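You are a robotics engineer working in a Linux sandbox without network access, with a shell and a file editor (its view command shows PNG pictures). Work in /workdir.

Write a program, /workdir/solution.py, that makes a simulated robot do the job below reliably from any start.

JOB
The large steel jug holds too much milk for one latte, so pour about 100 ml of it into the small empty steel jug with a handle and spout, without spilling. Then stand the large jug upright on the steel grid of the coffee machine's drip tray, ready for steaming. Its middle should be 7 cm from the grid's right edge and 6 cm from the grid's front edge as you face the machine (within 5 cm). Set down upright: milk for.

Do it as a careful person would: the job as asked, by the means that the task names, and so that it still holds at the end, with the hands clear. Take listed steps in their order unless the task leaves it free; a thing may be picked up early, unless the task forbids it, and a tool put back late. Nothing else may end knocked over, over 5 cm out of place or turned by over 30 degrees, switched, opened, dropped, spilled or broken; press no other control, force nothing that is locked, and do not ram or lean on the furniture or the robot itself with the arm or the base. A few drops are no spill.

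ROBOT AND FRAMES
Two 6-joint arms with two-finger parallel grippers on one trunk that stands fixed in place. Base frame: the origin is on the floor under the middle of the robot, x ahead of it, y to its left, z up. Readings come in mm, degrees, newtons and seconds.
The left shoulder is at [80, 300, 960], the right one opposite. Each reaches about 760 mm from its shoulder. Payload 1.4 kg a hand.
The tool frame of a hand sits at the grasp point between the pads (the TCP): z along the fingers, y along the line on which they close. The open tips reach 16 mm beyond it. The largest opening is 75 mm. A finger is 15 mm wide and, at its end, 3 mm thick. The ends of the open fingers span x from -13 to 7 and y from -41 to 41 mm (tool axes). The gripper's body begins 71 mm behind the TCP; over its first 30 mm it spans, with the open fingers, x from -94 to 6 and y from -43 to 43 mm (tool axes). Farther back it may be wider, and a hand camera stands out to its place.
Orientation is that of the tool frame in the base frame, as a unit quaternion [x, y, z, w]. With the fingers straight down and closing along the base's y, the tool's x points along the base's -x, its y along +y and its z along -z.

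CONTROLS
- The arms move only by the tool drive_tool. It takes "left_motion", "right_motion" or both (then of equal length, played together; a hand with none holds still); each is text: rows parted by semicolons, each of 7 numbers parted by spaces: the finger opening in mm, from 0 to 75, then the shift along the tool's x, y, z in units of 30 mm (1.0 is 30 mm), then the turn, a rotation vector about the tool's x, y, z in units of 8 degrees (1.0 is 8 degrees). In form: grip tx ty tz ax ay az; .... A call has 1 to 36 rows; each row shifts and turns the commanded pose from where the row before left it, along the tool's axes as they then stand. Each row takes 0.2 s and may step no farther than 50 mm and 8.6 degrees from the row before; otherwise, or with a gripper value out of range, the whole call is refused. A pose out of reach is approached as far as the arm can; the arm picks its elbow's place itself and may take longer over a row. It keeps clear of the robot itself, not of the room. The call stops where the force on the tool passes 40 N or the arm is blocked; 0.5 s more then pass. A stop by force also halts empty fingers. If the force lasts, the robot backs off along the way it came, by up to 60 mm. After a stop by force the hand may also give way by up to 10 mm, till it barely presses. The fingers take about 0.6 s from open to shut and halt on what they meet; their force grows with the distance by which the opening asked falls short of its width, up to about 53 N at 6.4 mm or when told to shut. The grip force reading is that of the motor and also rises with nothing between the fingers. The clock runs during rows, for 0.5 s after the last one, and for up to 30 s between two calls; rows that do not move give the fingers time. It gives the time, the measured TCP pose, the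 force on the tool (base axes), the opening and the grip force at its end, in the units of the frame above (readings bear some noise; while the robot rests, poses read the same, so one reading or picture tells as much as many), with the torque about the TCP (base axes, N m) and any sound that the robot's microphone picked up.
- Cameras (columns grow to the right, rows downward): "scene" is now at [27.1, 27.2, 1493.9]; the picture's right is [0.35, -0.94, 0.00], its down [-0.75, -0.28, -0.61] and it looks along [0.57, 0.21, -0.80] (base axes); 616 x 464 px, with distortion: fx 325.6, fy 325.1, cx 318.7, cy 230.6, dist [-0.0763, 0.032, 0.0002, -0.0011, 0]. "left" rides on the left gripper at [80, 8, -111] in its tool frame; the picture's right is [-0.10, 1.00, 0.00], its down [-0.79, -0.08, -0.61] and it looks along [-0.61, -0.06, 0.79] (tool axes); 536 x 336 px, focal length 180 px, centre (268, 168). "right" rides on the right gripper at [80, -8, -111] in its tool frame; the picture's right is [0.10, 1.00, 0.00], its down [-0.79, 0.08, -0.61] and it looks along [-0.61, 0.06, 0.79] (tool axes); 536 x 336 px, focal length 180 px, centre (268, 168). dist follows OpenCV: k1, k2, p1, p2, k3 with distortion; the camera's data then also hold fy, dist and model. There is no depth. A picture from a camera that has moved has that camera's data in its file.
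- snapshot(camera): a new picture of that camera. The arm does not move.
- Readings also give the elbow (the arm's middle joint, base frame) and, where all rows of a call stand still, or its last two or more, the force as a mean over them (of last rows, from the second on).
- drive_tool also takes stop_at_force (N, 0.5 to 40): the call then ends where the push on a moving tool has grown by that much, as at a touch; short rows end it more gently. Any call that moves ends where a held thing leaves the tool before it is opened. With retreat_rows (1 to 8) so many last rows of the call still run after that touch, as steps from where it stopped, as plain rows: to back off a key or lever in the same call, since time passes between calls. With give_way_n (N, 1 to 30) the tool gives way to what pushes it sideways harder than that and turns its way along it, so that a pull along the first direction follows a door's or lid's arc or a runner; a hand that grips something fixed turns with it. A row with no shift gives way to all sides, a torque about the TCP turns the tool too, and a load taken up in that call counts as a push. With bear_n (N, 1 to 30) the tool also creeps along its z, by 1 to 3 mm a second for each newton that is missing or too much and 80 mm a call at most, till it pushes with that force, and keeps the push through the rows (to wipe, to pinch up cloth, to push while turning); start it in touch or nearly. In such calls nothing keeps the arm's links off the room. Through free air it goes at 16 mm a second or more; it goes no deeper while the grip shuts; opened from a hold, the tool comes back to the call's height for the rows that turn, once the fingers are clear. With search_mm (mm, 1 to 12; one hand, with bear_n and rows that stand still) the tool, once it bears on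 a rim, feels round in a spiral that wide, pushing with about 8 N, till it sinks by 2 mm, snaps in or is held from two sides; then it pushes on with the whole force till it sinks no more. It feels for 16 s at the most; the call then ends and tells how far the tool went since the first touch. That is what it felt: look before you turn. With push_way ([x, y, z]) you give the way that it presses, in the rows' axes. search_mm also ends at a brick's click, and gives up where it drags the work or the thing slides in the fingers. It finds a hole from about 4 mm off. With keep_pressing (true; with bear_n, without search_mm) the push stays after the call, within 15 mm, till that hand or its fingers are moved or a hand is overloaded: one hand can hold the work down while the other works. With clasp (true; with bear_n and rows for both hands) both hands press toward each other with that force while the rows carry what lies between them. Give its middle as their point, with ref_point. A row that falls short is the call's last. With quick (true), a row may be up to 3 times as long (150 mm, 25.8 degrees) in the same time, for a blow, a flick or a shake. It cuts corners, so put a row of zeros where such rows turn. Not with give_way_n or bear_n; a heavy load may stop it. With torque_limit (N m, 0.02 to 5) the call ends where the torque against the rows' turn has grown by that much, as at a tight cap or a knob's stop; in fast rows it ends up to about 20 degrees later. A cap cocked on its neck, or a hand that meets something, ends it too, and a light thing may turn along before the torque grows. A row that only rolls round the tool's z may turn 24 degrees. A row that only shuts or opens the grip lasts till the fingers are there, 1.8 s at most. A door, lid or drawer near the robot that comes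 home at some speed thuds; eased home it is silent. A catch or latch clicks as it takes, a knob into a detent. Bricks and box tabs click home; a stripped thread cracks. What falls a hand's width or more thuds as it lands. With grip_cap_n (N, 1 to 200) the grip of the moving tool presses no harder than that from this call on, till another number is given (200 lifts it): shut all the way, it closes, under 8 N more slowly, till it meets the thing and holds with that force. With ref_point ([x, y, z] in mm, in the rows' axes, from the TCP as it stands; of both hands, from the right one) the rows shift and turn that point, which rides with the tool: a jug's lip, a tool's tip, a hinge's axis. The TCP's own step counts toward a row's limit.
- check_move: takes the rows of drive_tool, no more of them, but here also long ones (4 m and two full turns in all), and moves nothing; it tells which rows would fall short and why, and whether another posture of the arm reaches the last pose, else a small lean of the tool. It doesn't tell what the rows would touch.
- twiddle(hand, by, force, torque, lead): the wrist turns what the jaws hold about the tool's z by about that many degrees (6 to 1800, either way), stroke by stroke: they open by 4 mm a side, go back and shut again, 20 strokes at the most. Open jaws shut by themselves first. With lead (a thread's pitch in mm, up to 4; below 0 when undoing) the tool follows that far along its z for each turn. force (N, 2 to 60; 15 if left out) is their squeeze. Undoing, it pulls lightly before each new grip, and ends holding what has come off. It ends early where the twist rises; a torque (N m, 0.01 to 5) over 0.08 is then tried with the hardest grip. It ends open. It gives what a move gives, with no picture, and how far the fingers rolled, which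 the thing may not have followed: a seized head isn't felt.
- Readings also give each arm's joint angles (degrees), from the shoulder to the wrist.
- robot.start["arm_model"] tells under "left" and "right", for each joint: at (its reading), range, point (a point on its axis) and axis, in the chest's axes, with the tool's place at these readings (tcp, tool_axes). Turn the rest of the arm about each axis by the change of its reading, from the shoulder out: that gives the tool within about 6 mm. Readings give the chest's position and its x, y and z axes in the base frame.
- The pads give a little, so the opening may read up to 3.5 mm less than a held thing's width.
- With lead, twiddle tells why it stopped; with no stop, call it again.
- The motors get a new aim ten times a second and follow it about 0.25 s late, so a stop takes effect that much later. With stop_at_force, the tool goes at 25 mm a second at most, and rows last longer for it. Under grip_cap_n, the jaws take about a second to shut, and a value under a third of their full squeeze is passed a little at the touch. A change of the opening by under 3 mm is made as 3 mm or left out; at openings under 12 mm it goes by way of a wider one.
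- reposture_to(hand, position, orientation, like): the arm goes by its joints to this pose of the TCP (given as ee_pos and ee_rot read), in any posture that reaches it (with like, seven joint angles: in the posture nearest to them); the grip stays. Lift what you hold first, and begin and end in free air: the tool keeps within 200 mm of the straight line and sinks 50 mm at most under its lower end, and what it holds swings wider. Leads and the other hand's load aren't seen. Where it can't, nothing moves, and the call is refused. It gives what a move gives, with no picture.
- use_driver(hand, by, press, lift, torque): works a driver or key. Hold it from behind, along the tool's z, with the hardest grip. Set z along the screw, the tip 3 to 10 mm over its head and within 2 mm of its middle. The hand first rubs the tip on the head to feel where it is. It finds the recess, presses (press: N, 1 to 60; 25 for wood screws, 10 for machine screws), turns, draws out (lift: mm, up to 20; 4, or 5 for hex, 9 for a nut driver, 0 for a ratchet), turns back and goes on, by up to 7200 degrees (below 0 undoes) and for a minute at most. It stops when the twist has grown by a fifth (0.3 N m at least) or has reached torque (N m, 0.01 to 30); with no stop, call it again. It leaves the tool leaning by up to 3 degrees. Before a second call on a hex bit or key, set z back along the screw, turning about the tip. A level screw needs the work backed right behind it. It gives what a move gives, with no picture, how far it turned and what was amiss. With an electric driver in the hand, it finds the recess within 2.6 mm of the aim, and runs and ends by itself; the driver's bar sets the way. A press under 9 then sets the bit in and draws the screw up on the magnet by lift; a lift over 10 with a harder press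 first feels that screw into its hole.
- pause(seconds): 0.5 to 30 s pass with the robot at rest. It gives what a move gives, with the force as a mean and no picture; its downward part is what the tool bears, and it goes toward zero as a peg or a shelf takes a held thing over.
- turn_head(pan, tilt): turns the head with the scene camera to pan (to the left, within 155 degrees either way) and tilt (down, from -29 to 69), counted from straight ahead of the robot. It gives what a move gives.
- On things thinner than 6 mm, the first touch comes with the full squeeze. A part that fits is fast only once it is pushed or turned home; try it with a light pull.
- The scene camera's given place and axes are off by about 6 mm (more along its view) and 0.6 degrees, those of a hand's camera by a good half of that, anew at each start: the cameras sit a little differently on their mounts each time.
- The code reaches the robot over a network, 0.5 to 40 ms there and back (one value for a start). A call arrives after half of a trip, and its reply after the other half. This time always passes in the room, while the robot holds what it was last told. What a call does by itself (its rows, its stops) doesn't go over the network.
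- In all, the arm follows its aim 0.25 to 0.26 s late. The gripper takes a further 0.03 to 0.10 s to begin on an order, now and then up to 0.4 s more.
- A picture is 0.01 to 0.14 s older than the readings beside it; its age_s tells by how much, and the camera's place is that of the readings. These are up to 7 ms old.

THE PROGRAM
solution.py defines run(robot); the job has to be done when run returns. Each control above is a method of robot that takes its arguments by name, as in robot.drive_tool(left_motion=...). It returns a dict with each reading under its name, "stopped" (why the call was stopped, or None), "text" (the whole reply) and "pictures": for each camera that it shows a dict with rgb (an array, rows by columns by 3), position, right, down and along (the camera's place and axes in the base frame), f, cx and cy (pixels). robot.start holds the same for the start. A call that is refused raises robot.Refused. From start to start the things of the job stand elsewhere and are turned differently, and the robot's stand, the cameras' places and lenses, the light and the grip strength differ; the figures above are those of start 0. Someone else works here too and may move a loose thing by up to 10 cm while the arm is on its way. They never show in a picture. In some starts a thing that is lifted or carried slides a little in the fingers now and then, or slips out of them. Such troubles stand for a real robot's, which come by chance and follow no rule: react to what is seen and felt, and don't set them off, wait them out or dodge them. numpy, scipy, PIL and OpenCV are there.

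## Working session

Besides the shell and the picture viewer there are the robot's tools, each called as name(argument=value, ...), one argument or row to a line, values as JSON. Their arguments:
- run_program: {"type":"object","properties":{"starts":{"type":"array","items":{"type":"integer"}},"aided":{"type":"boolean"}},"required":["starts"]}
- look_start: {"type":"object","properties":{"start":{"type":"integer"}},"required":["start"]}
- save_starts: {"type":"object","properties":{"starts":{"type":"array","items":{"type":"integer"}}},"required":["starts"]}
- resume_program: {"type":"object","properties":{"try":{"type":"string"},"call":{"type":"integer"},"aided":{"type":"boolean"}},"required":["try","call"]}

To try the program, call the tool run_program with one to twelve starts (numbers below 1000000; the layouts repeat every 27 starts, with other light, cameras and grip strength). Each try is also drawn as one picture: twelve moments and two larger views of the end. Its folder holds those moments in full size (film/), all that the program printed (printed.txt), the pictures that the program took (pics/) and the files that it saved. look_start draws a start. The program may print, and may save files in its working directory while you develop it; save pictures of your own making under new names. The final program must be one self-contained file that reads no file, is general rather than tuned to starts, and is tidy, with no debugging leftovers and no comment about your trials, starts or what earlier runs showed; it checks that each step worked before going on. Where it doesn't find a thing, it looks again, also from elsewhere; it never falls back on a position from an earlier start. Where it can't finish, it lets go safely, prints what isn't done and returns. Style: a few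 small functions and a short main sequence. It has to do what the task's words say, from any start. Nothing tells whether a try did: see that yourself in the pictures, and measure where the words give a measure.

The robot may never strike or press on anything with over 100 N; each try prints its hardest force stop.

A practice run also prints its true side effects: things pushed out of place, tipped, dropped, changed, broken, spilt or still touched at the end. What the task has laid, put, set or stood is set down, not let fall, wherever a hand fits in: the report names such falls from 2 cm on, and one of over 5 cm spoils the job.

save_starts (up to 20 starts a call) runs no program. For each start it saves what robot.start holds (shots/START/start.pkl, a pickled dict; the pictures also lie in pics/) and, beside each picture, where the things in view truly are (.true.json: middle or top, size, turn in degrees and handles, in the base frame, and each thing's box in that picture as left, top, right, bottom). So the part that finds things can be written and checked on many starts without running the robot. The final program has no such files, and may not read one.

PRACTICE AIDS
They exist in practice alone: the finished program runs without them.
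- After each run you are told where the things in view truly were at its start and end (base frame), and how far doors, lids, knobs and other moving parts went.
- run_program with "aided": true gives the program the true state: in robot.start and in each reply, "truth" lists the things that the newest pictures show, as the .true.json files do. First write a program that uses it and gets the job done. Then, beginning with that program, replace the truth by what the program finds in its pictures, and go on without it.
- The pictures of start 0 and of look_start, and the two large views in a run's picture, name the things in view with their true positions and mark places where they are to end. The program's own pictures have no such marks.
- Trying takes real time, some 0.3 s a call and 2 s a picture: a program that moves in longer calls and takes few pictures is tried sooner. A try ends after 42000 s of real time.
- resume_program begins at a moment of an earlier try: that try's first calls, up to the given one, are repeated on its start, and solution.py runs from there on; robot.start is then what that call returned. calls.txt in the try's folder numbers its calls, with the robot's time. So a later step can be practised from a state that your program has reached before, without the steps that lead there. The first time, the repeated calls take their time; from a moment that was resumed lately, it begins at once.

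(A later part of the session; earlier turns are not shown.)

```bash
cd /workdir/dev; ls; cat mk.sh; wc -l k.py v.py p.py m.py j.py; cat j.py
```

```text
ab.py
an1.py
an10.py
an11.py
an2.py
an3.py
an4.py
an5.py
an6.py
an7.py
an8.py
an9.py
bak015
bak049
bak076
bak080
bak090
base.py
cov.py
cut.py
dbg.py
dr.py
e1.py
e2.py
e3.py
e4.py
e5.py
fin.py
fit0.pkl
fit0.py
fit1.pkl
fit1.py
fr.py
fr2.py
g2.py
gz.py
hf.py
hid.py
hid2.py
hid3.py
hp.py
ih.py
j.py
k.py
kal.py
kin.py
lg.py
looks.pkl
looks3.pkl
looks5.pkl
looks6.pkl
m.py
man.py
man2.py
mc.py
mk.sh
mkx.py
mont.py
mot.py
old13
old8
ov.py
ov2.py
p.py
pl.py
po.py
po2.py
po3.py
pr.py
rel.py
rf.py
rob.py
seq.py
ser.py
sl.py
sla.py
sol015.py
sp.py
spy.py
sq2.py
sub.py
sur.py
t.py
v.py
vis0.py
wide.py
wide2.py
wide3.py
wide4.py
wide5.py
wide6.py
x_dr.py
x_dump.py
x_fin.py
x_g.py
x_gr.py
x_ln.py
x_lo.py
x_r.py
x_r2.py
x_s.py
x_s0.py
x_slip.py
x_tmp.py
x_v.py
x_w.py
xr.sh
xv.sh
#!/bin/bash
cd /workdir/dev; cat "$@" | grep -v -E "^from (k|m|v|p|j|dbg) import" > ../solution.py
  147 k.py
  246 v.py
  230 p.py
  210 m.py
  362 j.py
 1195 total
from m import *


# ---------------------------------------------------------------- the job

class Job:
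    """The robot's arms and what it has found out so far."""

    def __init__(self, robot):
        self.robot, self.arms = robot, {hand: Arm(robot, hand) for hand in SIDE}
        self.room = self.jug = self.hold = None
        self.volume, self.poured, self.lead, self.steepest = USUAL_FILL, 0.0, POUR_LEAD, 0.0
        self.tipped = self.placed = False
        self.misses = np.zeros(len(GRASPS))  # how often each grasp has failed since the jug was last held

    def view(self, camera="scene"):
        return View(self.robot.snapshot(camera=camera)["pictures"][camera])


def weight_of(volume):
    return EMPTY_WEIGHT + 0.0101 * volume


def travel(job, arm, tool):
    """Takes the hand through free air to a pose; fingers that are wedged in the handle go and arrive raised."""
    arm.leave(weight_of(job.volume))
    arm.trim = np.zeros(6)
    room = job.room and job.room._replace(large=None if job.hold else job.jug)
    path = route(room, arm.hand, arm.want, tool, job.hold.grasp.tool if arm.holding else None)
    if arm.holding and job.hold.grasp.wedged:
        arm.go(raised(arm.hand, arm.want[None])[0], degrees=2, rest=0)
        path = raised(arm.hand, path)
    arm.follow(path)


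def carry(job, jug):
    arm, tool = job.hold.arm, job.hold.tools(jug)
    travel(job, arm, tool)
    if arm.askew:
        raise Setback("the jug has swung round in the fingers")
    arm.go(tool, degrees=3)
    arm.settle(5)


def clear_view(job):
    """Swings both arms out to the sides; a jug that is still held goes along."""
    if job.hold and not job.hold.arm.holding:
        job.hold = None
    for arm in job.arms.values():
        if arm.opening == 0 and not (job.hold and job.hold.arm is arm):
            arm.release()
        side = SIDE[arm.hand]
        tool = shift(225, 535 * side, 1130) @ tool_axes(55 * side, 55)
        if arm.holding:
            held = job.hold.grasp.tool
            tool = shift(260, 600 * side, 1150) @ turn(Z, 55 * side - azimuth_of(held[:, 2])) @ unshifted(held)
        if not np.allclose(arm.want, tool, atol=0.1):
            travel(job, arm, tool)
        if arm.miss > 15:
            arm.take_stock()


def survey(job):
    """Finds the machine and the jugs that stand on the counter, turning the head until it sees them."""
    clear_view(job)
    for pan, tilt in HEAD_POSES:
        job.robot.turn_head(pan=pan, tilt=tilt)
        job.robot.pause(seconds=0.5)
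        view = job.view()
        machine, machine_match = find_machine(view)
        jugs = find_jugs(view, machine, [SMALL] if job.hold else [SMALL, np.eye(4)])
        if min(machine_match, *(match for _, match in jugs)) > STANDING_MATCH:
            job.room, job.jug = Room(view.eye, machine, jugs[0][0] @ inverse(SMALL)), None if job.hold else jugs[1][0]
            return
    raise Setback("the two jugs and the coffee machine aren't all in sight")


def sight_jug(job, arm, expected, spread, limit):
    """Finds the standing jug with the hand's camera, within a limit of where it is expected."""
    view, likeliest = job.view(arm.hand), inverse(arm.fix) @ expected
    guesses = view.promising(jug_outline(view.eye_in(likeliest)), arm.appearances(expected, spread[0]), 12)
    fits = [view.fit(jug_outline, guess, spread) for guess in [likeliest, *guesses]]
    rated = [(match - 0.004 * arm.surprise(seen), seen) for seen, match in fits
             if match > CLOSE_MATCH and arm.surprise(seen) < 20]
    if not rated:
        raise Setback("the jug isn't where it stood")
    seen = max(rated, key=lambda fit: fit[0])[1]
    arm.calibrate(seen)
    jug = arm.fix @ seen
    if np.linalg.norm(jug[:2, 3] - expected[:2, 3]) > limit:
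        raise Setback("the jug has moved")
    return jug


def home_in(job, arm, grasp):
    """Brings the open fingers just before the jug, by two pictures of the hand's camera; gives the pose to pinch at."""
    travel(job, arm, approach(job.jug @ grasp.aim)[0])
    arm.settle(5)
    arm.doubt = np.diag(JOINT_DOUBT ** 2)
    jug = sight_jug(job, arm, job.jug, [6, 6, 5, 3, 3, 5], 55)
    look, before, _, pinch = approach(jug @ grasp.aim)
    if slack(joints(arm.hand, np.array([before, pinch]))).min() < 2:
        raise Setback("the jug is out of this hand's reach")
    above = shift(z=look[2, 3] - before[2, 3]) @ before
    arm.go(above, rest=0)
    arm.way_out = [above]
    arm.go(before)
    arm.settle(5)
    *_, close, pinch = approach(sight_jug(job, arm, jug, [2.5, 2.5, 2.2, 1.5, 1.5, 2], 22) @ grasp.aim)
    arm.way_out = [before, above]
    arm.go(close, mm=7)
    arm.settle()
    return pinch


def pick_up(job, grasp):
    """Takes the jug in a grasp and lifts it just off the counter."""
    arm = job.arms[grasp.hand]
    pinch = home_in(job, arm, grasp)
    arm.go(pinch @ shift(-3, 0, -6) if grasp.wedged else pinch, mm=5)
    if arm.miss > 10:
        raise Setback("the fingers are caught on the jug")
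    if grasp.wedged:
        arm.wedge()
    arm.grip(0)
    if arm.askew:
        let_go(arm, grasp)
    if not arm.holding:
        raise Setback("the fingers didn't close well on the jug")
    offset = job.jug @ grasp.aim - pinch
    job.hold = Hold(arm, grasp, offset[:2, 3].clip(-20, 20))
    lifts = shift(z=np.array([SKIM, 42, carrying_height(grasp)])) @ arm.at
    arm.way_out = list(raised(arm.hand, lifts[1:]) if grasp.wedged else lifts[1:])
    arm.go(lifts[0], mm=2, weight=weight_of(job.volume))


def let_go(arm, grasp):
    """Fingers drawn out of the handle shut to feel that they are empty; a jug that has come along is slid back."""
    if grasp.part == "rim":
        arm.release()
        return
    stood, way_out = arm.at @ shift(z=-12), arm.way_out
    for press in (5.0, 8.0, 10.0):
        arm.release(press)
        arm.go(arm.want @ shift(z=-35), mm=7, rest=0)
        arm.grip(0)
        if not arm.holding:
            arm.follow([arm.want], opening=OPEN, rest=0)
            return
        arm.way_out = way_out
        arm.go(stood, mm=4)
    raise Setback("the jug sticks on the finger")


def set_down(job, place):
    """Lowers the jug from just above a place, leaves its weight to that, and lets go."""
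    hold, arm = job.hold, job.hold.arm
    arm.go(hold.tools(shift(z=4) @ place), mm=2.5, rest=0)
    arm.follow(line(arm.want, hold.tools(shift(z=-3) @ place), mm=0.7), weight=0.0)
    if hold.jug[2, 3] < place[2, 3] - 25:
        raise Setback("nothing bears the jug there")
    let_go(arm, hold.grasp)
    job.jug, job.hold = place, None


def move_over(job, station):
    """Moves the jug low over the counter and stands it there."""
    arm = job.hold.arm
    arm.way_out = []
    arm.follow(joint_path(arm.hand, [arm.want, job.hold.tools(shift(z=SKIM) @ station)]))
    arm.way_out = [shift(z=50) @ arm.want]
    set_down(job, station)


def let_loose(job, place):
    """Rolls the hand back until a jug that hangs askew is about upright, stands it down and lets go."""
    arm, tool = job.hold.arm, job.hold.tools(place)
    rolled = tool @ turn(Z, np.sign(tool[2, 1]) * SWING)
    arm.go(shift(z=35) @ rolled, degrees=3, rest=0)
    arm.go(rolled, mm=2, weight=0.0)
    job.jug, job.hold = place, None
    arm.grip(OPEN)
    arm.go(tool)
    arm.release()


def stand_aside(job, goal_risks):
    """Stands the carried jug on the counter where another grasp can take it on."""
    hold, arm, height = job.hold, job.hold.arm, carrying_height(job.hold.grasp)
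    stations, onward = plan_stations(job.room, job.room.small, goal_risks)
    risk_ahead, station = best(lowering_risk(job.room, hold.grasp, stations) + onward, stations)
    if risk_ahead == np.inf:
        raise Setback("there is no free place for the jug")
    travel(job, arm, hold.tools(shift(z=height) @ station))
    arm.way_out = [arm.want]
    arm.go(shift(z=45 - height) @ arm.want, mm=8)
    if arm.askew:
        let_loose(job, station)
    else:
        arm.go(hold.tools(shift(z=SKIM) @ station), degrees=3)
        set_down(job, station)


def take_hold(job, goal_risk):
    """Gets the jug into a grasp that serves a goal, turning it on the counter first where need be."""
    stood = []
    for _ in range(8):
        if job.hold and not job.hold.arm.askew and goal_risk(job.room, job.hold.grasp) < np.inf:
            return
        goal_risks = [goal_risk(job.room, grasp) for grasp in GRASPS]
        if job.hold:
            stand_aside(job, goal_risks)
        else:
            stood.append(job.jug)
            risk_ahead, choice, station = plan_grasp(job.room, stood, goal_risks, job.misses)
            if risk_ahead == np.inf:
                raise Setback("no hand can get at the jug")
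            job.misses[choice] += 1
            pick_up(job, GRASPS[choice])
            job.misses[:] = 0
            if station is None:
                continue
            move_over(job, station)
        survey(job)
    raise Setback("the jug didn't come into the right grasp")


def pour_risk(room, grasp):
    if not grasp.wedged:
        return np.inf
    return plan_pour(room, grasp)[0] + plan_gauge(room, grasp)[0] + min(place_risk(room, grasp), 10)


def place_risk(room, grasp):
    return plan_place(room, grasp)[0] if grasp.wedged else np.inf


def gauge(job):
    """Shows the jug to the head camera, reads how much milk it holds, and books what has left it."""
    hold = job.hold
    carry(job, plan_gauge(job.room, hold.grasp)[1])
    job.robot.pause(seconds=1.0)
    view = job.view()
    volume, contrast = milk_volume(view, hold.find(view, 18))
    if contrast < MILK_CONTRAST:
        raise Setback("the milk's level can't be made out")
    if job.tipped:
        job.poured += job.volume - volume
        job.lead = job.steepest - tilt_for(volume)
        print(f"Poured so far: {job.poured:.0f} ml")
    job.volume, job.tipped, hold.arm.weight = volume, False, weight_of(volume)


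def aim_at_small(job):
    """Checks that the small jug still stands where it did, and corrects the held jug's place by the same picture."""
    hold, stood, view = job.hold, job.room.small @ SMALL, job.view()
    centres, radii = hold.balls()
    held = apply(hold.jug, [25 * Z, 55 * Z, 85 * Z])
    shape = partly_hidden(jug_outline, stood, np.r_[centres, held], np.r_[radii, 45, 45, 45])
    small, match = view.fit(shape, stood, [5, 5, 0, 0, 0, 4], (2, 1, 1, 1, 0, 0, 0))
    if match < HELD_MATCH or np.linalg.norm(small[:2, 3] - stood[:2, 3]) > 10:
        raise Setback("the small jug isn't where it stood")
    hold.find(view)


def tip(job, ready, steepest, volume_after):
    """Tilts the jug over the small one, first to just short of pouring, then on, and back."""
    hold, arm = job.hold, job.hold.arm
    azimuth = plan_pour(job.room, hold.grasp)[1]

    def tools(first, last, per_row, margin):
        tilts = np.linspace(first, last, int(abs(last - first) / per_row) + 2)
        return hold.tools(pour_poses(job.room.small, azimuth, tilts, margin))

    carry(job, pour_poses(job.room.small, azimuth, 0.0, 32))
    aim_at_small(job)
    arm.way_out = [arm.want]
    arm.follow(tools(0, ready, 2.5, 28))
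    arm.settle(5)
    aim_at_small(job)
    arm.go(tools(ready, ready, 1, 14)[0], mm=5)
    arm.settle(4)
    job.tipped, job.steepest = True, steepest
    arm.follow(tools(ready, steepest, 0.8, 14), weight=weight_of(volume_after), rest=0)
    aimed = steepest + np.clip(steepest - hold.tilt, 0, 2)
    arm.follow(tools(steepest, aimed, 0.8, 14), rest=POUR_ROWS)
    job.steepest = hold.tilt
    arm.follow(np.vstack([tools(aimed, ready, 3, 14), tools(ready, 0, 3.5, 28)]))
    arm.way_out = []


def pour(job):
    """Pours in rounds and reads the level after each; the first falls short on purpose and shows how the jug pours."""
    for _ in range(8):
        if not (job.hold and job.tipped) or job.hold.arm.askew:
            take_hold(job, pour_risk)
        gauge(job)
        if job.poured > PORTION - SHORTFALL:
            return
        if pour_risk(job.room, job.hold.grasp) < np.inf:
            volume_after = job.volume - (PORTION - job.poured) * (0.55 if job.poured < 20 else 1.0)
            ready = tilt_for(job.volume) + min(job.lead - POUR_LEAD, 0) - 5
            tip(job, ready, tilt_for(volume_after) + job.lead, volume_after)
    raise Setback("the milk doesn't run")


def stand_on_grid(job):
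    """Carries the jug to the machine, corrects its place there by a picture, and sets it down on the grid."""
    hold, arm = job.hold, job.hold.arm
    carry(job, plan_showing(job.room, hold.grasp, plan_place(job.room, hold.grasp)[1]))
    hold.find(job.view())
    risk_ahead, target = plan_place(job.room, hold.grasp)
    if risk_ahead == np.inf:
        raise Setback("the jug has turned too far in the fingers")
    way = way_in(target)
    arm.follow(joint_path(arm.hand, [arm.want, *hold.tools(way[:2])]))
    arm.settle(5)
    arm.way_out = list(hold.tools(way[[5, 3, 1]]))
    arm.follow(np.vstack([line(a, b, mm=8) for a, b in zip(hold.tools(way[1:]), hold.tools(way[2:]))]))
    set_down(job, target)
    job.placed = True
    back = arm.way_out[0]
    arm.way_out = [back, shift(-60, 0, 30) @ back]


def stands_on_grid(job):
    clear_view(job)
    jug, match = job.view().fit(jug_outline, job.jug, [12, 12, 0, 0, 0, 8])
    off = apply(inverse(job.room.machine), [jug[:3, 3]])[0, :2] - GOAL
    return match > STANDING_MATCH and np.linalg.norm(off) < 45


def give_up(job):
    try:
        clear_view(job)
        if job.hold:
            stand_aside(job, np.zeros(len(GRASPS)))
            clear_view(job)
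    except Setback as problem:
        print("Can't clear the hands:", problem)
    if job.poured < PORTION - SHORTFALL:
        print(f"Not done: only about {job.poured:.0f} of {PORTION:.0f} ml are poured.")
    print("Not done: the large jug isn't seen standing on the grid.")


def run(robot):
    job = Job(robot)
    for _ in range(ATTEMPTS):
        try:
            if not job.placed:
                survey(job)
                if job.poured <= PORTION - SHORTFALL:
                    pour(job)
                take_hold(job, place_risk)
                stand_on_grid(job)
            if stands_on_grid(job):
                print(f"Done: about {job.poured:.0f} ml are poured, and the large jug stands on the grid.")
                return
            break
        except Setback as problem:
            print("Looking again:", problem)
    give_up(job)
```

```bash
cd /workdir/dev; cat k.py m.py
```

```text
"""Pours about 100 ml of milk from the large jug into the small one and stands the large jug on the drip grid."""
from collections import namedtuple
from itertools import combinations, product

import cv2
import numpy as np
from scipy.ndimage import gaussian_filter, map_coordinates
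from scipy.spatial.transform import Rotation

# Lengths are in mm, angles in degrees, poses are 4 x 4 matrices in the base frame.
X, Y, Z = np.eye(3)
SIDE = {"left": 1, "right": -1}
JOINT_LOW = np.array([-148, -88, 25, -88, 2, -118.0])
JOINT_HIGH = np.array([173, 118, 175, 88, 175, 118.0])
JOINT_SPRING = np.array([80, 80, 80, 10, 10, 10.0])  # N m per radian
JOINT_LAG = np.array([0.3, 0.5, 0.45, 0.4, 0.35, 0.3])  # how far friction holds a joint back
JOINT_DOUBT = np.array([0.4, 0.5, 0.5, 3.0, 2.5, 3.5])  # how far a joint's reading may be off
UPPER_ARM, FOREARM, FOREARM_BEND = 264.0, np.hypot(245, 60), np.degrees(np.arctan2(60, 245))
LONGEST_SPAN = 513.0  # from the shoulder to the wrist
COUNTER = 900.0

PORTION, SHORTFALL = 100.0, 13.0  # ml
GOAL = np.array([60.0, 70.0])  # from the grid's front edge and from its right edge
EMPTY_WEIGHT, USUAL_FILL = 1.7, 270.0  # N, ml
POUR_LEAD = 5.0  # a running stream needs this much more tilt than brings the milk to the lip
POUR_ROWS = 11  # rows of rest at the steepest tilt
OPEN = 42.0
RAISE = 10.0  # how far the fingers point up while they carry the jug
SWING = 24.0  # how far a jug that hangs askew has swung
HEAD_POSES = [(5, 45), (-15, 48), (22, 48), (5, 38)]
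STANDING_MATCH, HELD_MATCH, CLOSE_MATCH, MILK_CONTRAST = 0.29, 0.25, 0.27, 0.02
ATTEMPTS = 8


# ---------------------------------------------------------------- geometry

def shift(x=0.0, y=0.0, z=0.0):
    offset = np.stack(np.broadcast_arrays(x, y, z), -1)
    pose = np.tile(np.eye(4), offset.shape[:-1] + (1, 1))
    pose[..., :3, 3] = offset
    return pose


def spin(vector):
    """The pose that turns by a rotation vector, or a stack of them."""
    vector = np.radians(np.asarray(vector, float))
    pose = np.tile(np.eye(4), vector.shape[:-1] + (1, 1))
    pose[..., :3, :3] = Rotation.from_rotvec(vector.reshape(-1, 3)).as_matrix().reshape(vector.shape + (3,))
    return pose


def turn(axis, angle):
    return spin(np.multiply.outer(angle, axis))


def apply(pose, points):
    return np.asarray(points) @ pose[..., :3, :3].swapaxes(-1, -2) + pose[..., None, :3, 3]


def inverse(pose):
    return np.linalg.inv(pose)


def unshifted(pose):
    return shift(*-pose[:3, 3]) @ pose


def apart(first, second):
    return np.linalg.norm(first[:3, 3] - second[:3, 3])


def azimuth_of(vector):
    return np.degrees(np.arctan2(vector[..., 1], vector[..., 0]))


def tool_axes(azimuth, pitch=0.0, roll=0.0):
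    """Fingers pointing toward the azimuth, pitched down from level; roll 0 has the camera beneath."""
    return turn(Z, azimuth) @ turn(Y, 90.0 + pitch) @ turn(Z, roll)


def step(start, end):
    """Shift and rotation vector from one pose to another, in the axes of the first."""
    change = inverse(start) @ end
    return change[:3, 3], np.degrees(Rotation.from_matrix(change[:3, :3]).as_rotvec())


def line(start, end, mm=20.0, degrees=5.0):
    """Poses along the straight way, without the first."""
    offset, angle = step(start, end)
    count = int(max(np.linalg.norm(offset) / mm, np.linalg.norm(angle) / degrees)) + 1
    share = np.arange(1, count + 1)[:, None] / count
    return start @ shift(*(share * offset).T) @ spin(share * angle)


# ---------------------------------------------------------------- arm model

def joints(hand, pose):
    """Joint angles for tool poses; where a pose is beyond reach, the tool falls short but keeps its direction."""
    side = SIDE[hand]
    wrist = pose[..., :3, 3] - 166.4 * pose[..., :3, 2] - 44.0 * pose[..., :3, 0] - [60, 300 * side, 960]
    azimuth = np.degrees(np.arctan2(wrist[..., 1], wrist[..., 0]))
    axes = turn(Z, -azimuth) @ pose
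    yaw = np.degrees(np.arcsin(np.clip(axes[..., 1, 2], -1, 1)))
    pitch = np.arctan2(-axes[..., 2, 2], axes[..., 0, 2])
    sin, cos = np.sin(pitch), np.cos(pitch)
    roll = np.degrees(np.arctan2(sin * axes[..., 0, 1] + cos * axes[..., 2, 1],
                                 -sin * axes[..., 0, 0] - cos * axes[..., 2, 0]))
    out, up = np.hypot(wrist[..., 0], wrist[..., 1]) - 20 - 74 * cos, wrist[..., 2] + 74 * sin
    span = np.minimum(np.hypot(out, up), LONGEST_SPAN)
    inner = np.clip((span ** 2 + UPPER_ARM ** 2 - FOREARM ** 2) / (2 * span * UPPER_ARM), -1, 1)
    outer = np.clip((span ** 2 - UPPER_ARM ** 2 - FOREARM ** 2) / (2 * UPPER_ARM * FOREARM), -1, 1)
    shoulder = np.degrees(np.arctan2(out, up) - np.arccos(inner))
    elbow = np.degrees(np.arccos(outer)) + FOREARM_BEND
    return np.stack([-side * azimuth, shoulder, elbow, np.degrees(pitch) + 90 - shoulder - elbow,
                     90 + side * yaw, -side * roll], -1)


def chain(hand, angles):
    """Tool pose, and each joint's place and axis, for joint angles."""
    side = SIDE[hand]
    links = [((60, 300 * side, 960), -side * Z, 0), ((20, 0, 0), Y, 0), ((0, 0, UPPER_ARM), Y, 90),
             ((245, 0, 60), Y, 0), ((74, 0, 0), side * Z, 90), ((0, 0, 0), -side * X, 0)]
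    pose, places, axes = np.eye(4), [], []
    for index, (offset, axis, zero) in enumerate(links):
        pose = pose @ shift(*offset) @ turn(axis, angles[..., index] - zero)
        places.append(pose[..., :3, 3])
        axes.append(pose[..., :3, :3] @ axis)
    return pose @ turn(Y, 90.0) @ shift(44, 0, 166.4), np.stack(places, -2), np.stack(axes, -2)


def joint_path(hand, poses):
    """Tool poses through some others by the shortest way of the joints, without the first."""
    angles = joints(hand, np.array(poses))
    legs = [np.linspace(a, b, int(np.abs(b - a).max() / 3.5) + 2)[1:] for a, b in zip(angles, angles[1:])]
    return chain(hand, np.vstack(legs))[0]


def sag(hand, angles, weight, centre):
    """How far the soft joints give under a weight (N) whose centre is given in the tool frame."""
    tool, places, axes = chain(hand, angles)
    torque = (np.cross(apply(tool, [centre]) - places, -Z) * axes).sum(-1) / 1000
    return np.degrees(np.asarray(weight)[..., None] * torque / JOINT_SPRING)


def slack(angles):
    """Degrees left to the nearest joint limit."""
    return np.minimum(angles - JOINT_LOW, JOINT_HIGH - angles).min(-1)
from p import *


# ---------------------------------------------------------------- moving

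class Setback(Exception):
    """A step did not work; the robot has to draw back and look again."""


class Arm:
    """Drives one arm to wanted poses, aiming off by what its joints give, hold back and misread."""

    def __init__(self, robot, hand):
        self.robot, self.hand, self.reply = robot, hand, robot.start
        self.opening, self.weight, self.centre = OPEN, 0.0, np.zeros(3)
        self.bias, self.doubt = np.zeros(6), np.diag(JOINT_DOUBT ** 2)
        self.way_out = []  # the poses that lead back into free air
        self.take_stock()

    @property
    def read(self):
        pose = shift(*self.reply[self.hand + "_ee_pos"])
        pose[:3, :3] = Rotation.from_quat(self.reply[self.hand + "_ee_rot"]).as_matrix()
        return pose

    @property
    def fix(self):
        """Takes poses that go by the readings to the true ones."""
        angles = joints(self.hand, self.read)
        return chain(self.hand, angles + self.bias)[0] @ inverse(chain(self.hand, angles)[0])

    @property
    def at(self):
        return self.fix @ self.read

    @property
    def holding(self):
        return self.opening == 0 and self.reply[self.hand + "_opening"] > 1

    @property
    def askew(self):
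        """Whether the fingers stand wider than the jug's sheet steel is thick."""
        return self.holding and self.reply[self.hand + "_opening"] > 8

    @property
    def miss(self):
        """How far the tool is from the wanted pose, counting 2 mm for a degree."""
        offset, angle = step(self.at, self.want)
        return max(np.linalg.norm(offset), 2 * np.linalg.norm(angle))

    def appearances(self, jug, scatter):
        """Many poses at which the hand's camera may see the jug, given the doubt about the joints and its place."""
        draws = np.random.default_rng(0).uniform(-2.5, 2.5, (9, 40000))
        angles = joints(self.hand, self.read)
        truly = chain(self.hand, angles + self.bias + (np.linalg.cholesky(self.doubt) @ draws[:6]).T)[0]
        return chain(self.hand, angles)[0] @ inverse(truly) @ shift(*scatter * draws[6:8]) @ jug @ turn(Z, 2 * draws[8])

    def mismatch(self, seen):
        """How the standing jug seems to lean and hover, how each joint bears on that, and the scatter to expect."""
        angles, jug = joints(self.hand, self.at), self.fix @ seen
        _, places, axes = chain(self.hand, angles)
        middle = apply(jug, [70 * Z])[0]
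        effect = np.c_[axes[:, :2], np.radians(np.cross(axes, middle - places))[:, 2]].T
        error = np.r_[np.degrees(np.cross(jug[:3, 2], Z))[:2], COUNTER + 70 - middle[2]]
        return error, effect, effect @ self.doubt @ effect.T + np.diag([1.4, 1.4, 5.0]) ** 2

    def surprise(self, seen):
        """About 3 where the jug is seen rightly, and much more where it can't be standing like that."""
        error, _, expected = self.mismatch(seen)
        return error @ inverse(expected) @ error

    def calibrate(self, seen):
        """Learns the joints' bias from how the standing jug is seen (a Kalman step)."""
        error, effect, expected = self.mismatch(seen)
        gain = self.doubt @ effect.T @ inverse(expected)
        self.bias, self.doubt = self.bias + gain @ error, self.doubt - gain @ effect @ self.doubt
        self.angles = self.angles + gain @ error
        self.want = chain(self.hand, joints(self.hand, self.want) + gain @ error)[0]

    def stay(self):
        """Makes the place where the arm has come to rest the wanted one."""
        self.want, self.trim, self.lag = self.at, np.zeros(6), np.zeros(6)
        self.angles = joints(self.hand, self.want)

    def aim_for(self, angles, weight):
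        angles = angles - self.bias - sag(self.hand, angles, weight, self.centre)
        return chain(self.hand, np.clip(angles, JOINT_LOW + 1, JOINT_HIGH - 1))[0]

    def take_stock(self):
        """Infers the motors' aim from the readings."""
        self.stay()
        self.aim = self.aim_for(self.angles, self.weight)

    def follow(self, poses, weight=None, opening=None, rest=2):
        """Goes through the poses, a row each, while the borne weight and the opening change to those given."""
        path = joints(self.hand, np.array(poses))
        if self.weight > 0 and slack(path).min() < -6:
            raise Setback(f"the {self.hand} arm can't carry the jug that way")
        weights, openings = (np.linspace(now, now if then is None else then, len(poses) + 1)[1:]
                             for now, then in [(self.weight, weight), (self.opening, opening)])
        rows = [(self.opening, self.aim)]
        for angles, borne, width in zip(path + self.trim, weights, openings):
            self.lag, self.angles = np.clip(self.lag + 2 * (angles - self.angles), -JOINT_LAG, JOINT_LAG), angles
            rows += [(width, aim) for aim in line(rows[-1][1], self.aim_for(angles + self.lag, borne), 45, 8.2)]
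        rows += [rows[-1]] * rest
        self.want, self.weight, self.opening = poses[-1], weights[-1], openings[-1]
        for first in range(1, len(rows), 36):
            self.send(rows[first:first + 36])

    def send(self, aims):
        rows = []
        for opening, aim in aims:
            offset, angle = step(self.aim, aim)
            rows.append(" ".join(f"{value:.5f}" for value in [opening, *offset / 30, *angle / 8]))
            self.aim = aim
        try:
            self.reply = self.robot.drive_tool(**{self.hand + "_motion": ";".join(rows)})
        except self.robot.Refused as refusal:
            self.reply = {**self.reply, "stopped": f"refused, {refusal}"}
        if self.reply["stopped"]:
            self.weight *= self.holding
            self.take_stock()
            raise Setback(f"the {self.hand} arm stopped: {self.reply['stopped']}")
        if self.weight > 0 and not self.holding:
            self.weight = 0.0
            self.stay()
            raise Setback("the jug has left the fingers")

    def go(self, pose, mm=15.0, degrees=4.0, **options):
        self.follow(line(self.want, pose, mm, degrees), **options)

    def settle(self, mm=2.5):
        """Trims the aim until the readings agree with the wanted pose; for free air only."""
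        for gain in (0.8, 0.6, 0.5):
            if self.miss < mm:
                return
            error = joints(self.hand, self.want) - joints(self.hand, self.at)
            self.trim = self.trim + np.clip(gain * error, -1.2, 1.2)
            self.follow([self.want], rest=1)
        if self.miss > 10:
            self.stay()
            raise Setback(f"something holds the {self.hand} arm back")

    def grip(self, opening):
        self.follow([self.want], opening=opening, rest=4)

    def wedge(self):
        """Nudges the fingers against the jug's wall, and pushes them in along it until they have closed."""
        self.go(self.want @ shift(12), mm=3, rest=0)
        self.go(self.want @ shift(-3, 0, 19), mm=4, rest=0)
        self.go(self.want @ shift(1.8, 0, 9.6), mm=1.3, opening=0, rest=0)

    def release(self, press=0.0):
        """Takes the spring out of the joints, so that the hand stays where it is, and opens as it draws back.

        Pressing down on the standing jug (N) first works a finger loose that is wedged in the handle.
        """
        self.stay()
        self.follow([self.want], weight=0.0)
        self.follow([self.want], opening=max(self.opening, 12), rest=0)
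        if press:
            self.go(self.want @ shift(z=-7), mm=1.1, weight=-press, rest=1)
            self.follow([self.want] * 3, weight=0.0, rest=0)
        self.go(shift(z=5) @ self.want @ shift(-4, 0, -14), mm=2, opening=OPEN)
        back = self.want @ shift(z=-48)
        self.way_out = [back, shift(z=80) @ back]

    def leave(self, weight):
        """Takes the way out, without the part of it that lies farther in than the tool has come."""
        while self.way_out:
            pose = self.way_out.pop(0)
            if not self.way_out or apart(pose, self.way_out[0]) < apart(self.want, self.way_out[0]) + 5:
                self.go(pose, mm=10, weight=weight * self.holding, rest=0)


class Hold:
    """The jug in a hand: turns wanted poses of the jug into poses of the tool, as pictures correct them."""

    def __init__(self, arm, grasp, offset):
        """The jug still stands on the counter; offset leads from where the arm has it to where the head sees it."""
        self.arm, self.grasp = arm, grasp
        self.offset = np.r_[offset, COUNTER + grasp.tool[2, 3] - arm.at[2, 3] - 3]
        arm.centre = apply(inverse(grasp.tool), [(3, 0, 40)])[0]

    @property
    def jug(self):
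        return shift(*self.offset) @ self.arm.at @ inverse(self.grasp.tool)

    @property
    def tilt(self):
        return np.degrees(np.arccos(min(self.jug[2, 2], 1.0)))

    def tools(self, jugs):
        return shift(*-self.offset) @ jugs @ self.grasp.tool

    def balls(self):
        centres, radii = arm_balls(self.arm.hand, joints(self.arm.hand, self.arm.at))
        return centres + self.offset, radii

    def find(self, view, spread=14):
        """Sees where the jug is and how far it has turned in the fingers; its height and tilt go by the readings."""
        shape = partly_hidden(bare_jug_outline, self.jug, *self.balls())
        jug, match = view.fit(shape, self.jug, [spread, spread, spread / 5, 0, 0, 5])
        if match < HELD_MATCH:
            raise Setback("the jug isn't seen in the hand")
        tool = self.grasp.tool
        turned = shift(*tool[:3, 3]) @ unshifted(inverse(jug) @ self.arm.at)
        self.grasp = self.grasp._replace(tool=turned)
        self.offset[:2] = (jug @ turned)[:2, 3] - self.arm.at[:2, 3]
        return jug
```

```bash
cd /workdir/dev; cat x_g.py; tail -60 ../solution.py | head -80; sed -n 78,92p ../runs/092_start129/calls.txt 2>/dev/null || ls ../runs | tail
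```

```text
import pickle
TOOL, OFFSET, BIAS = @P@
def run(robot):
    job = Job(robot); arm = job.arms['left']; arm.bias = np.array(BIAS); arm.opening = 0
    hold = Hold(arm, GRASPS[0]._replace(tool=np.array(TOOL)), [0, 0]); hold.offset = np.array(OFFSET)
    arm.weight = weight_of(170); arm.take_stock(); out = []; home = arm.want
    def shot(tag):
        r = robot.snapshot(camera='scene'); out.append(dict(tag=tag, pic=r['pictures']['scene'], jug=hold.jug, balls=hold.balls(), truth=r.get('truth')))
    import time
    for k in range(8): shot('t'); time.sleep(0.13)
    robot.pause(seconds=4)
    for k in range(2): shot('late'); time.sleep(0.13)
    for pan, tilt in [(5, 47), (4, 49.3), (2, 52), (0, 55), (7, 58), (5, 62)]:
        robot.turn_head(pan=pan, tilt=tilt); robot.pause(seconds=0.5); shot('head')
    robot.turn_head(pan=5, tilt=45)
    for d in [(8, 0, 0), (0, 12, 0), (-8, 0, 10), (0, -12, 20), (-25, 0, 50), (-50, 0, 80)]:
        arm.go(shift(*d) @ home, mm=4); robot.pause(seconds=3); shot('move')
    pickle.dump(out, open('g.pkl', 'wb')); robot.turn_head(pan=-100, tilt=69)
    arm.way_out = [back, shift(-60, 0, 30) @ back]


def stands_on_grid(job):
    clear_view(job)
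    jug, match = job.view().fit(jug_outline, job.jug, [12, 12, 0, 0, 0, 8])
    off = apply(inverse(job.room.machine), [jug[:3, 3]])[0, :2] - GOAL
    return match > STANDING_MATCH and np.linalg.norm(off) < 45


def give_up(job):
    try:
        clear_view(job)
        if job.hold:
            stand_aside(job, np.zeros(len(GRASPS)))
            clear_view(job)
    except Setback as problem:
        print("Can't clear the hands:", problem)
    if job.poured < PORTION - SHORTFALL:
        print(f"Not done: only about {job.poured:.0f} of {PORTION:.0f} ml are poured.")
    print("Not done: the large jug isn't seen standing on the grid.")


def run(robot):
    job = Job(robot)
    for _ in range(ATTEMPTS):
        try:
            if not job.placed:
                survey(job)
                if job.poured <= PORTION - SHORTFALL:
                    pour(job)
                take_hold(job, place_risk)
                stand_on_grid(job)
            if stands_on_grid(job):
                print(f"Done: about {job.poured:.0f} ml are poured, and the large jug stands on the grid.")
                return
            break
        except Setback as problem:
            print("Looking again:", problem)
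    give_up(job)


import pickle
TOOL, OFFSET, BIAS = ([[-0.9722961280616733, 5.021801449671268e-17, 0.2337525173260796, 49.78141509751868], [-0.2337525173260795, -1.3573239876791767e-16, -0.9722961280616729, -5.359035356318794], [-3.6839421688600134e-16, -1.0000000000000004, 2.615129221327184e-16, 94.0], [0.0, 0.0, 0.0, 1.0]], [-4.430584028545695, -8.867567254932688, -8.95171811788805], [0.0, 0.14325411545143857, 0.0650354141891556, -1.247885192895236, 0.02904308564316223, -5.152500480662362])
def run(robot):
    job = Job(robot); arm = job.arms['left']; arm.bias = np.array(BIAS); arm.opening = 0
    hold = Hold(arm, GRASPS[0]._replace(tool=np.array(TOOL)), [0, 0]); hold.offset = np.array(OFFSET)
    arm.weight = weight_of(170); arm.take_stock(); out = []; home = arm.want
    def shot(tag):
        r = robot.snapshot(camera='scene'); out.append(dict(tag=tag, pic=r['pictures']['scene'], jug=hold.jug, balls=hold.balls(), truth=r.get('truth')))
    import time
    for k in range(8): shot('t'); time.sleep(0.13)
    robot.pause(seconds=4)
    for k in range(2): shot('late'); time.sleep(0.13)
    for pan, tilt in [(5, 47), (4, 49.3), (2, 52), (0, 55), (7, 58), (5, 62)]:
        robot.turn_head(pan=pan, tilt=tilt); robot.pause(seconds=0.5); shot('head')
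    robot.turn_head(pan=5, tilt=45)
    for d in [(8, 0, 0), (0, 12, 0), (-8, 0, 10), (0, -12, 20), (-25, 0, 50), (-50, 0, 80)]:
        arm.go(shift(*d) @ home, mm=4); robot.pause(seconds=3); shot('move')
    pickle.dump(out, open('g.pkl', 'wb')); robot.turn_head(pan=-100, tilt=69)
78 180.6 s drive_tool
79 185.2 s drive_tool
80 188.3 s drive_tool
81 193.7 s drive_tool
82 195.3 s drive_tool
83 199.2 s drive_tool
84 201.0 s drive_tool
85 202.5 s pause
86 202.5 s snapshot
87 204.4 s drive_tool
88 208.0 s drive_tool
89 209.7 s drive_tool
90 210.7 s drive_tool
91 211.6 s drive_tool
92 211.6 s snapshot
```

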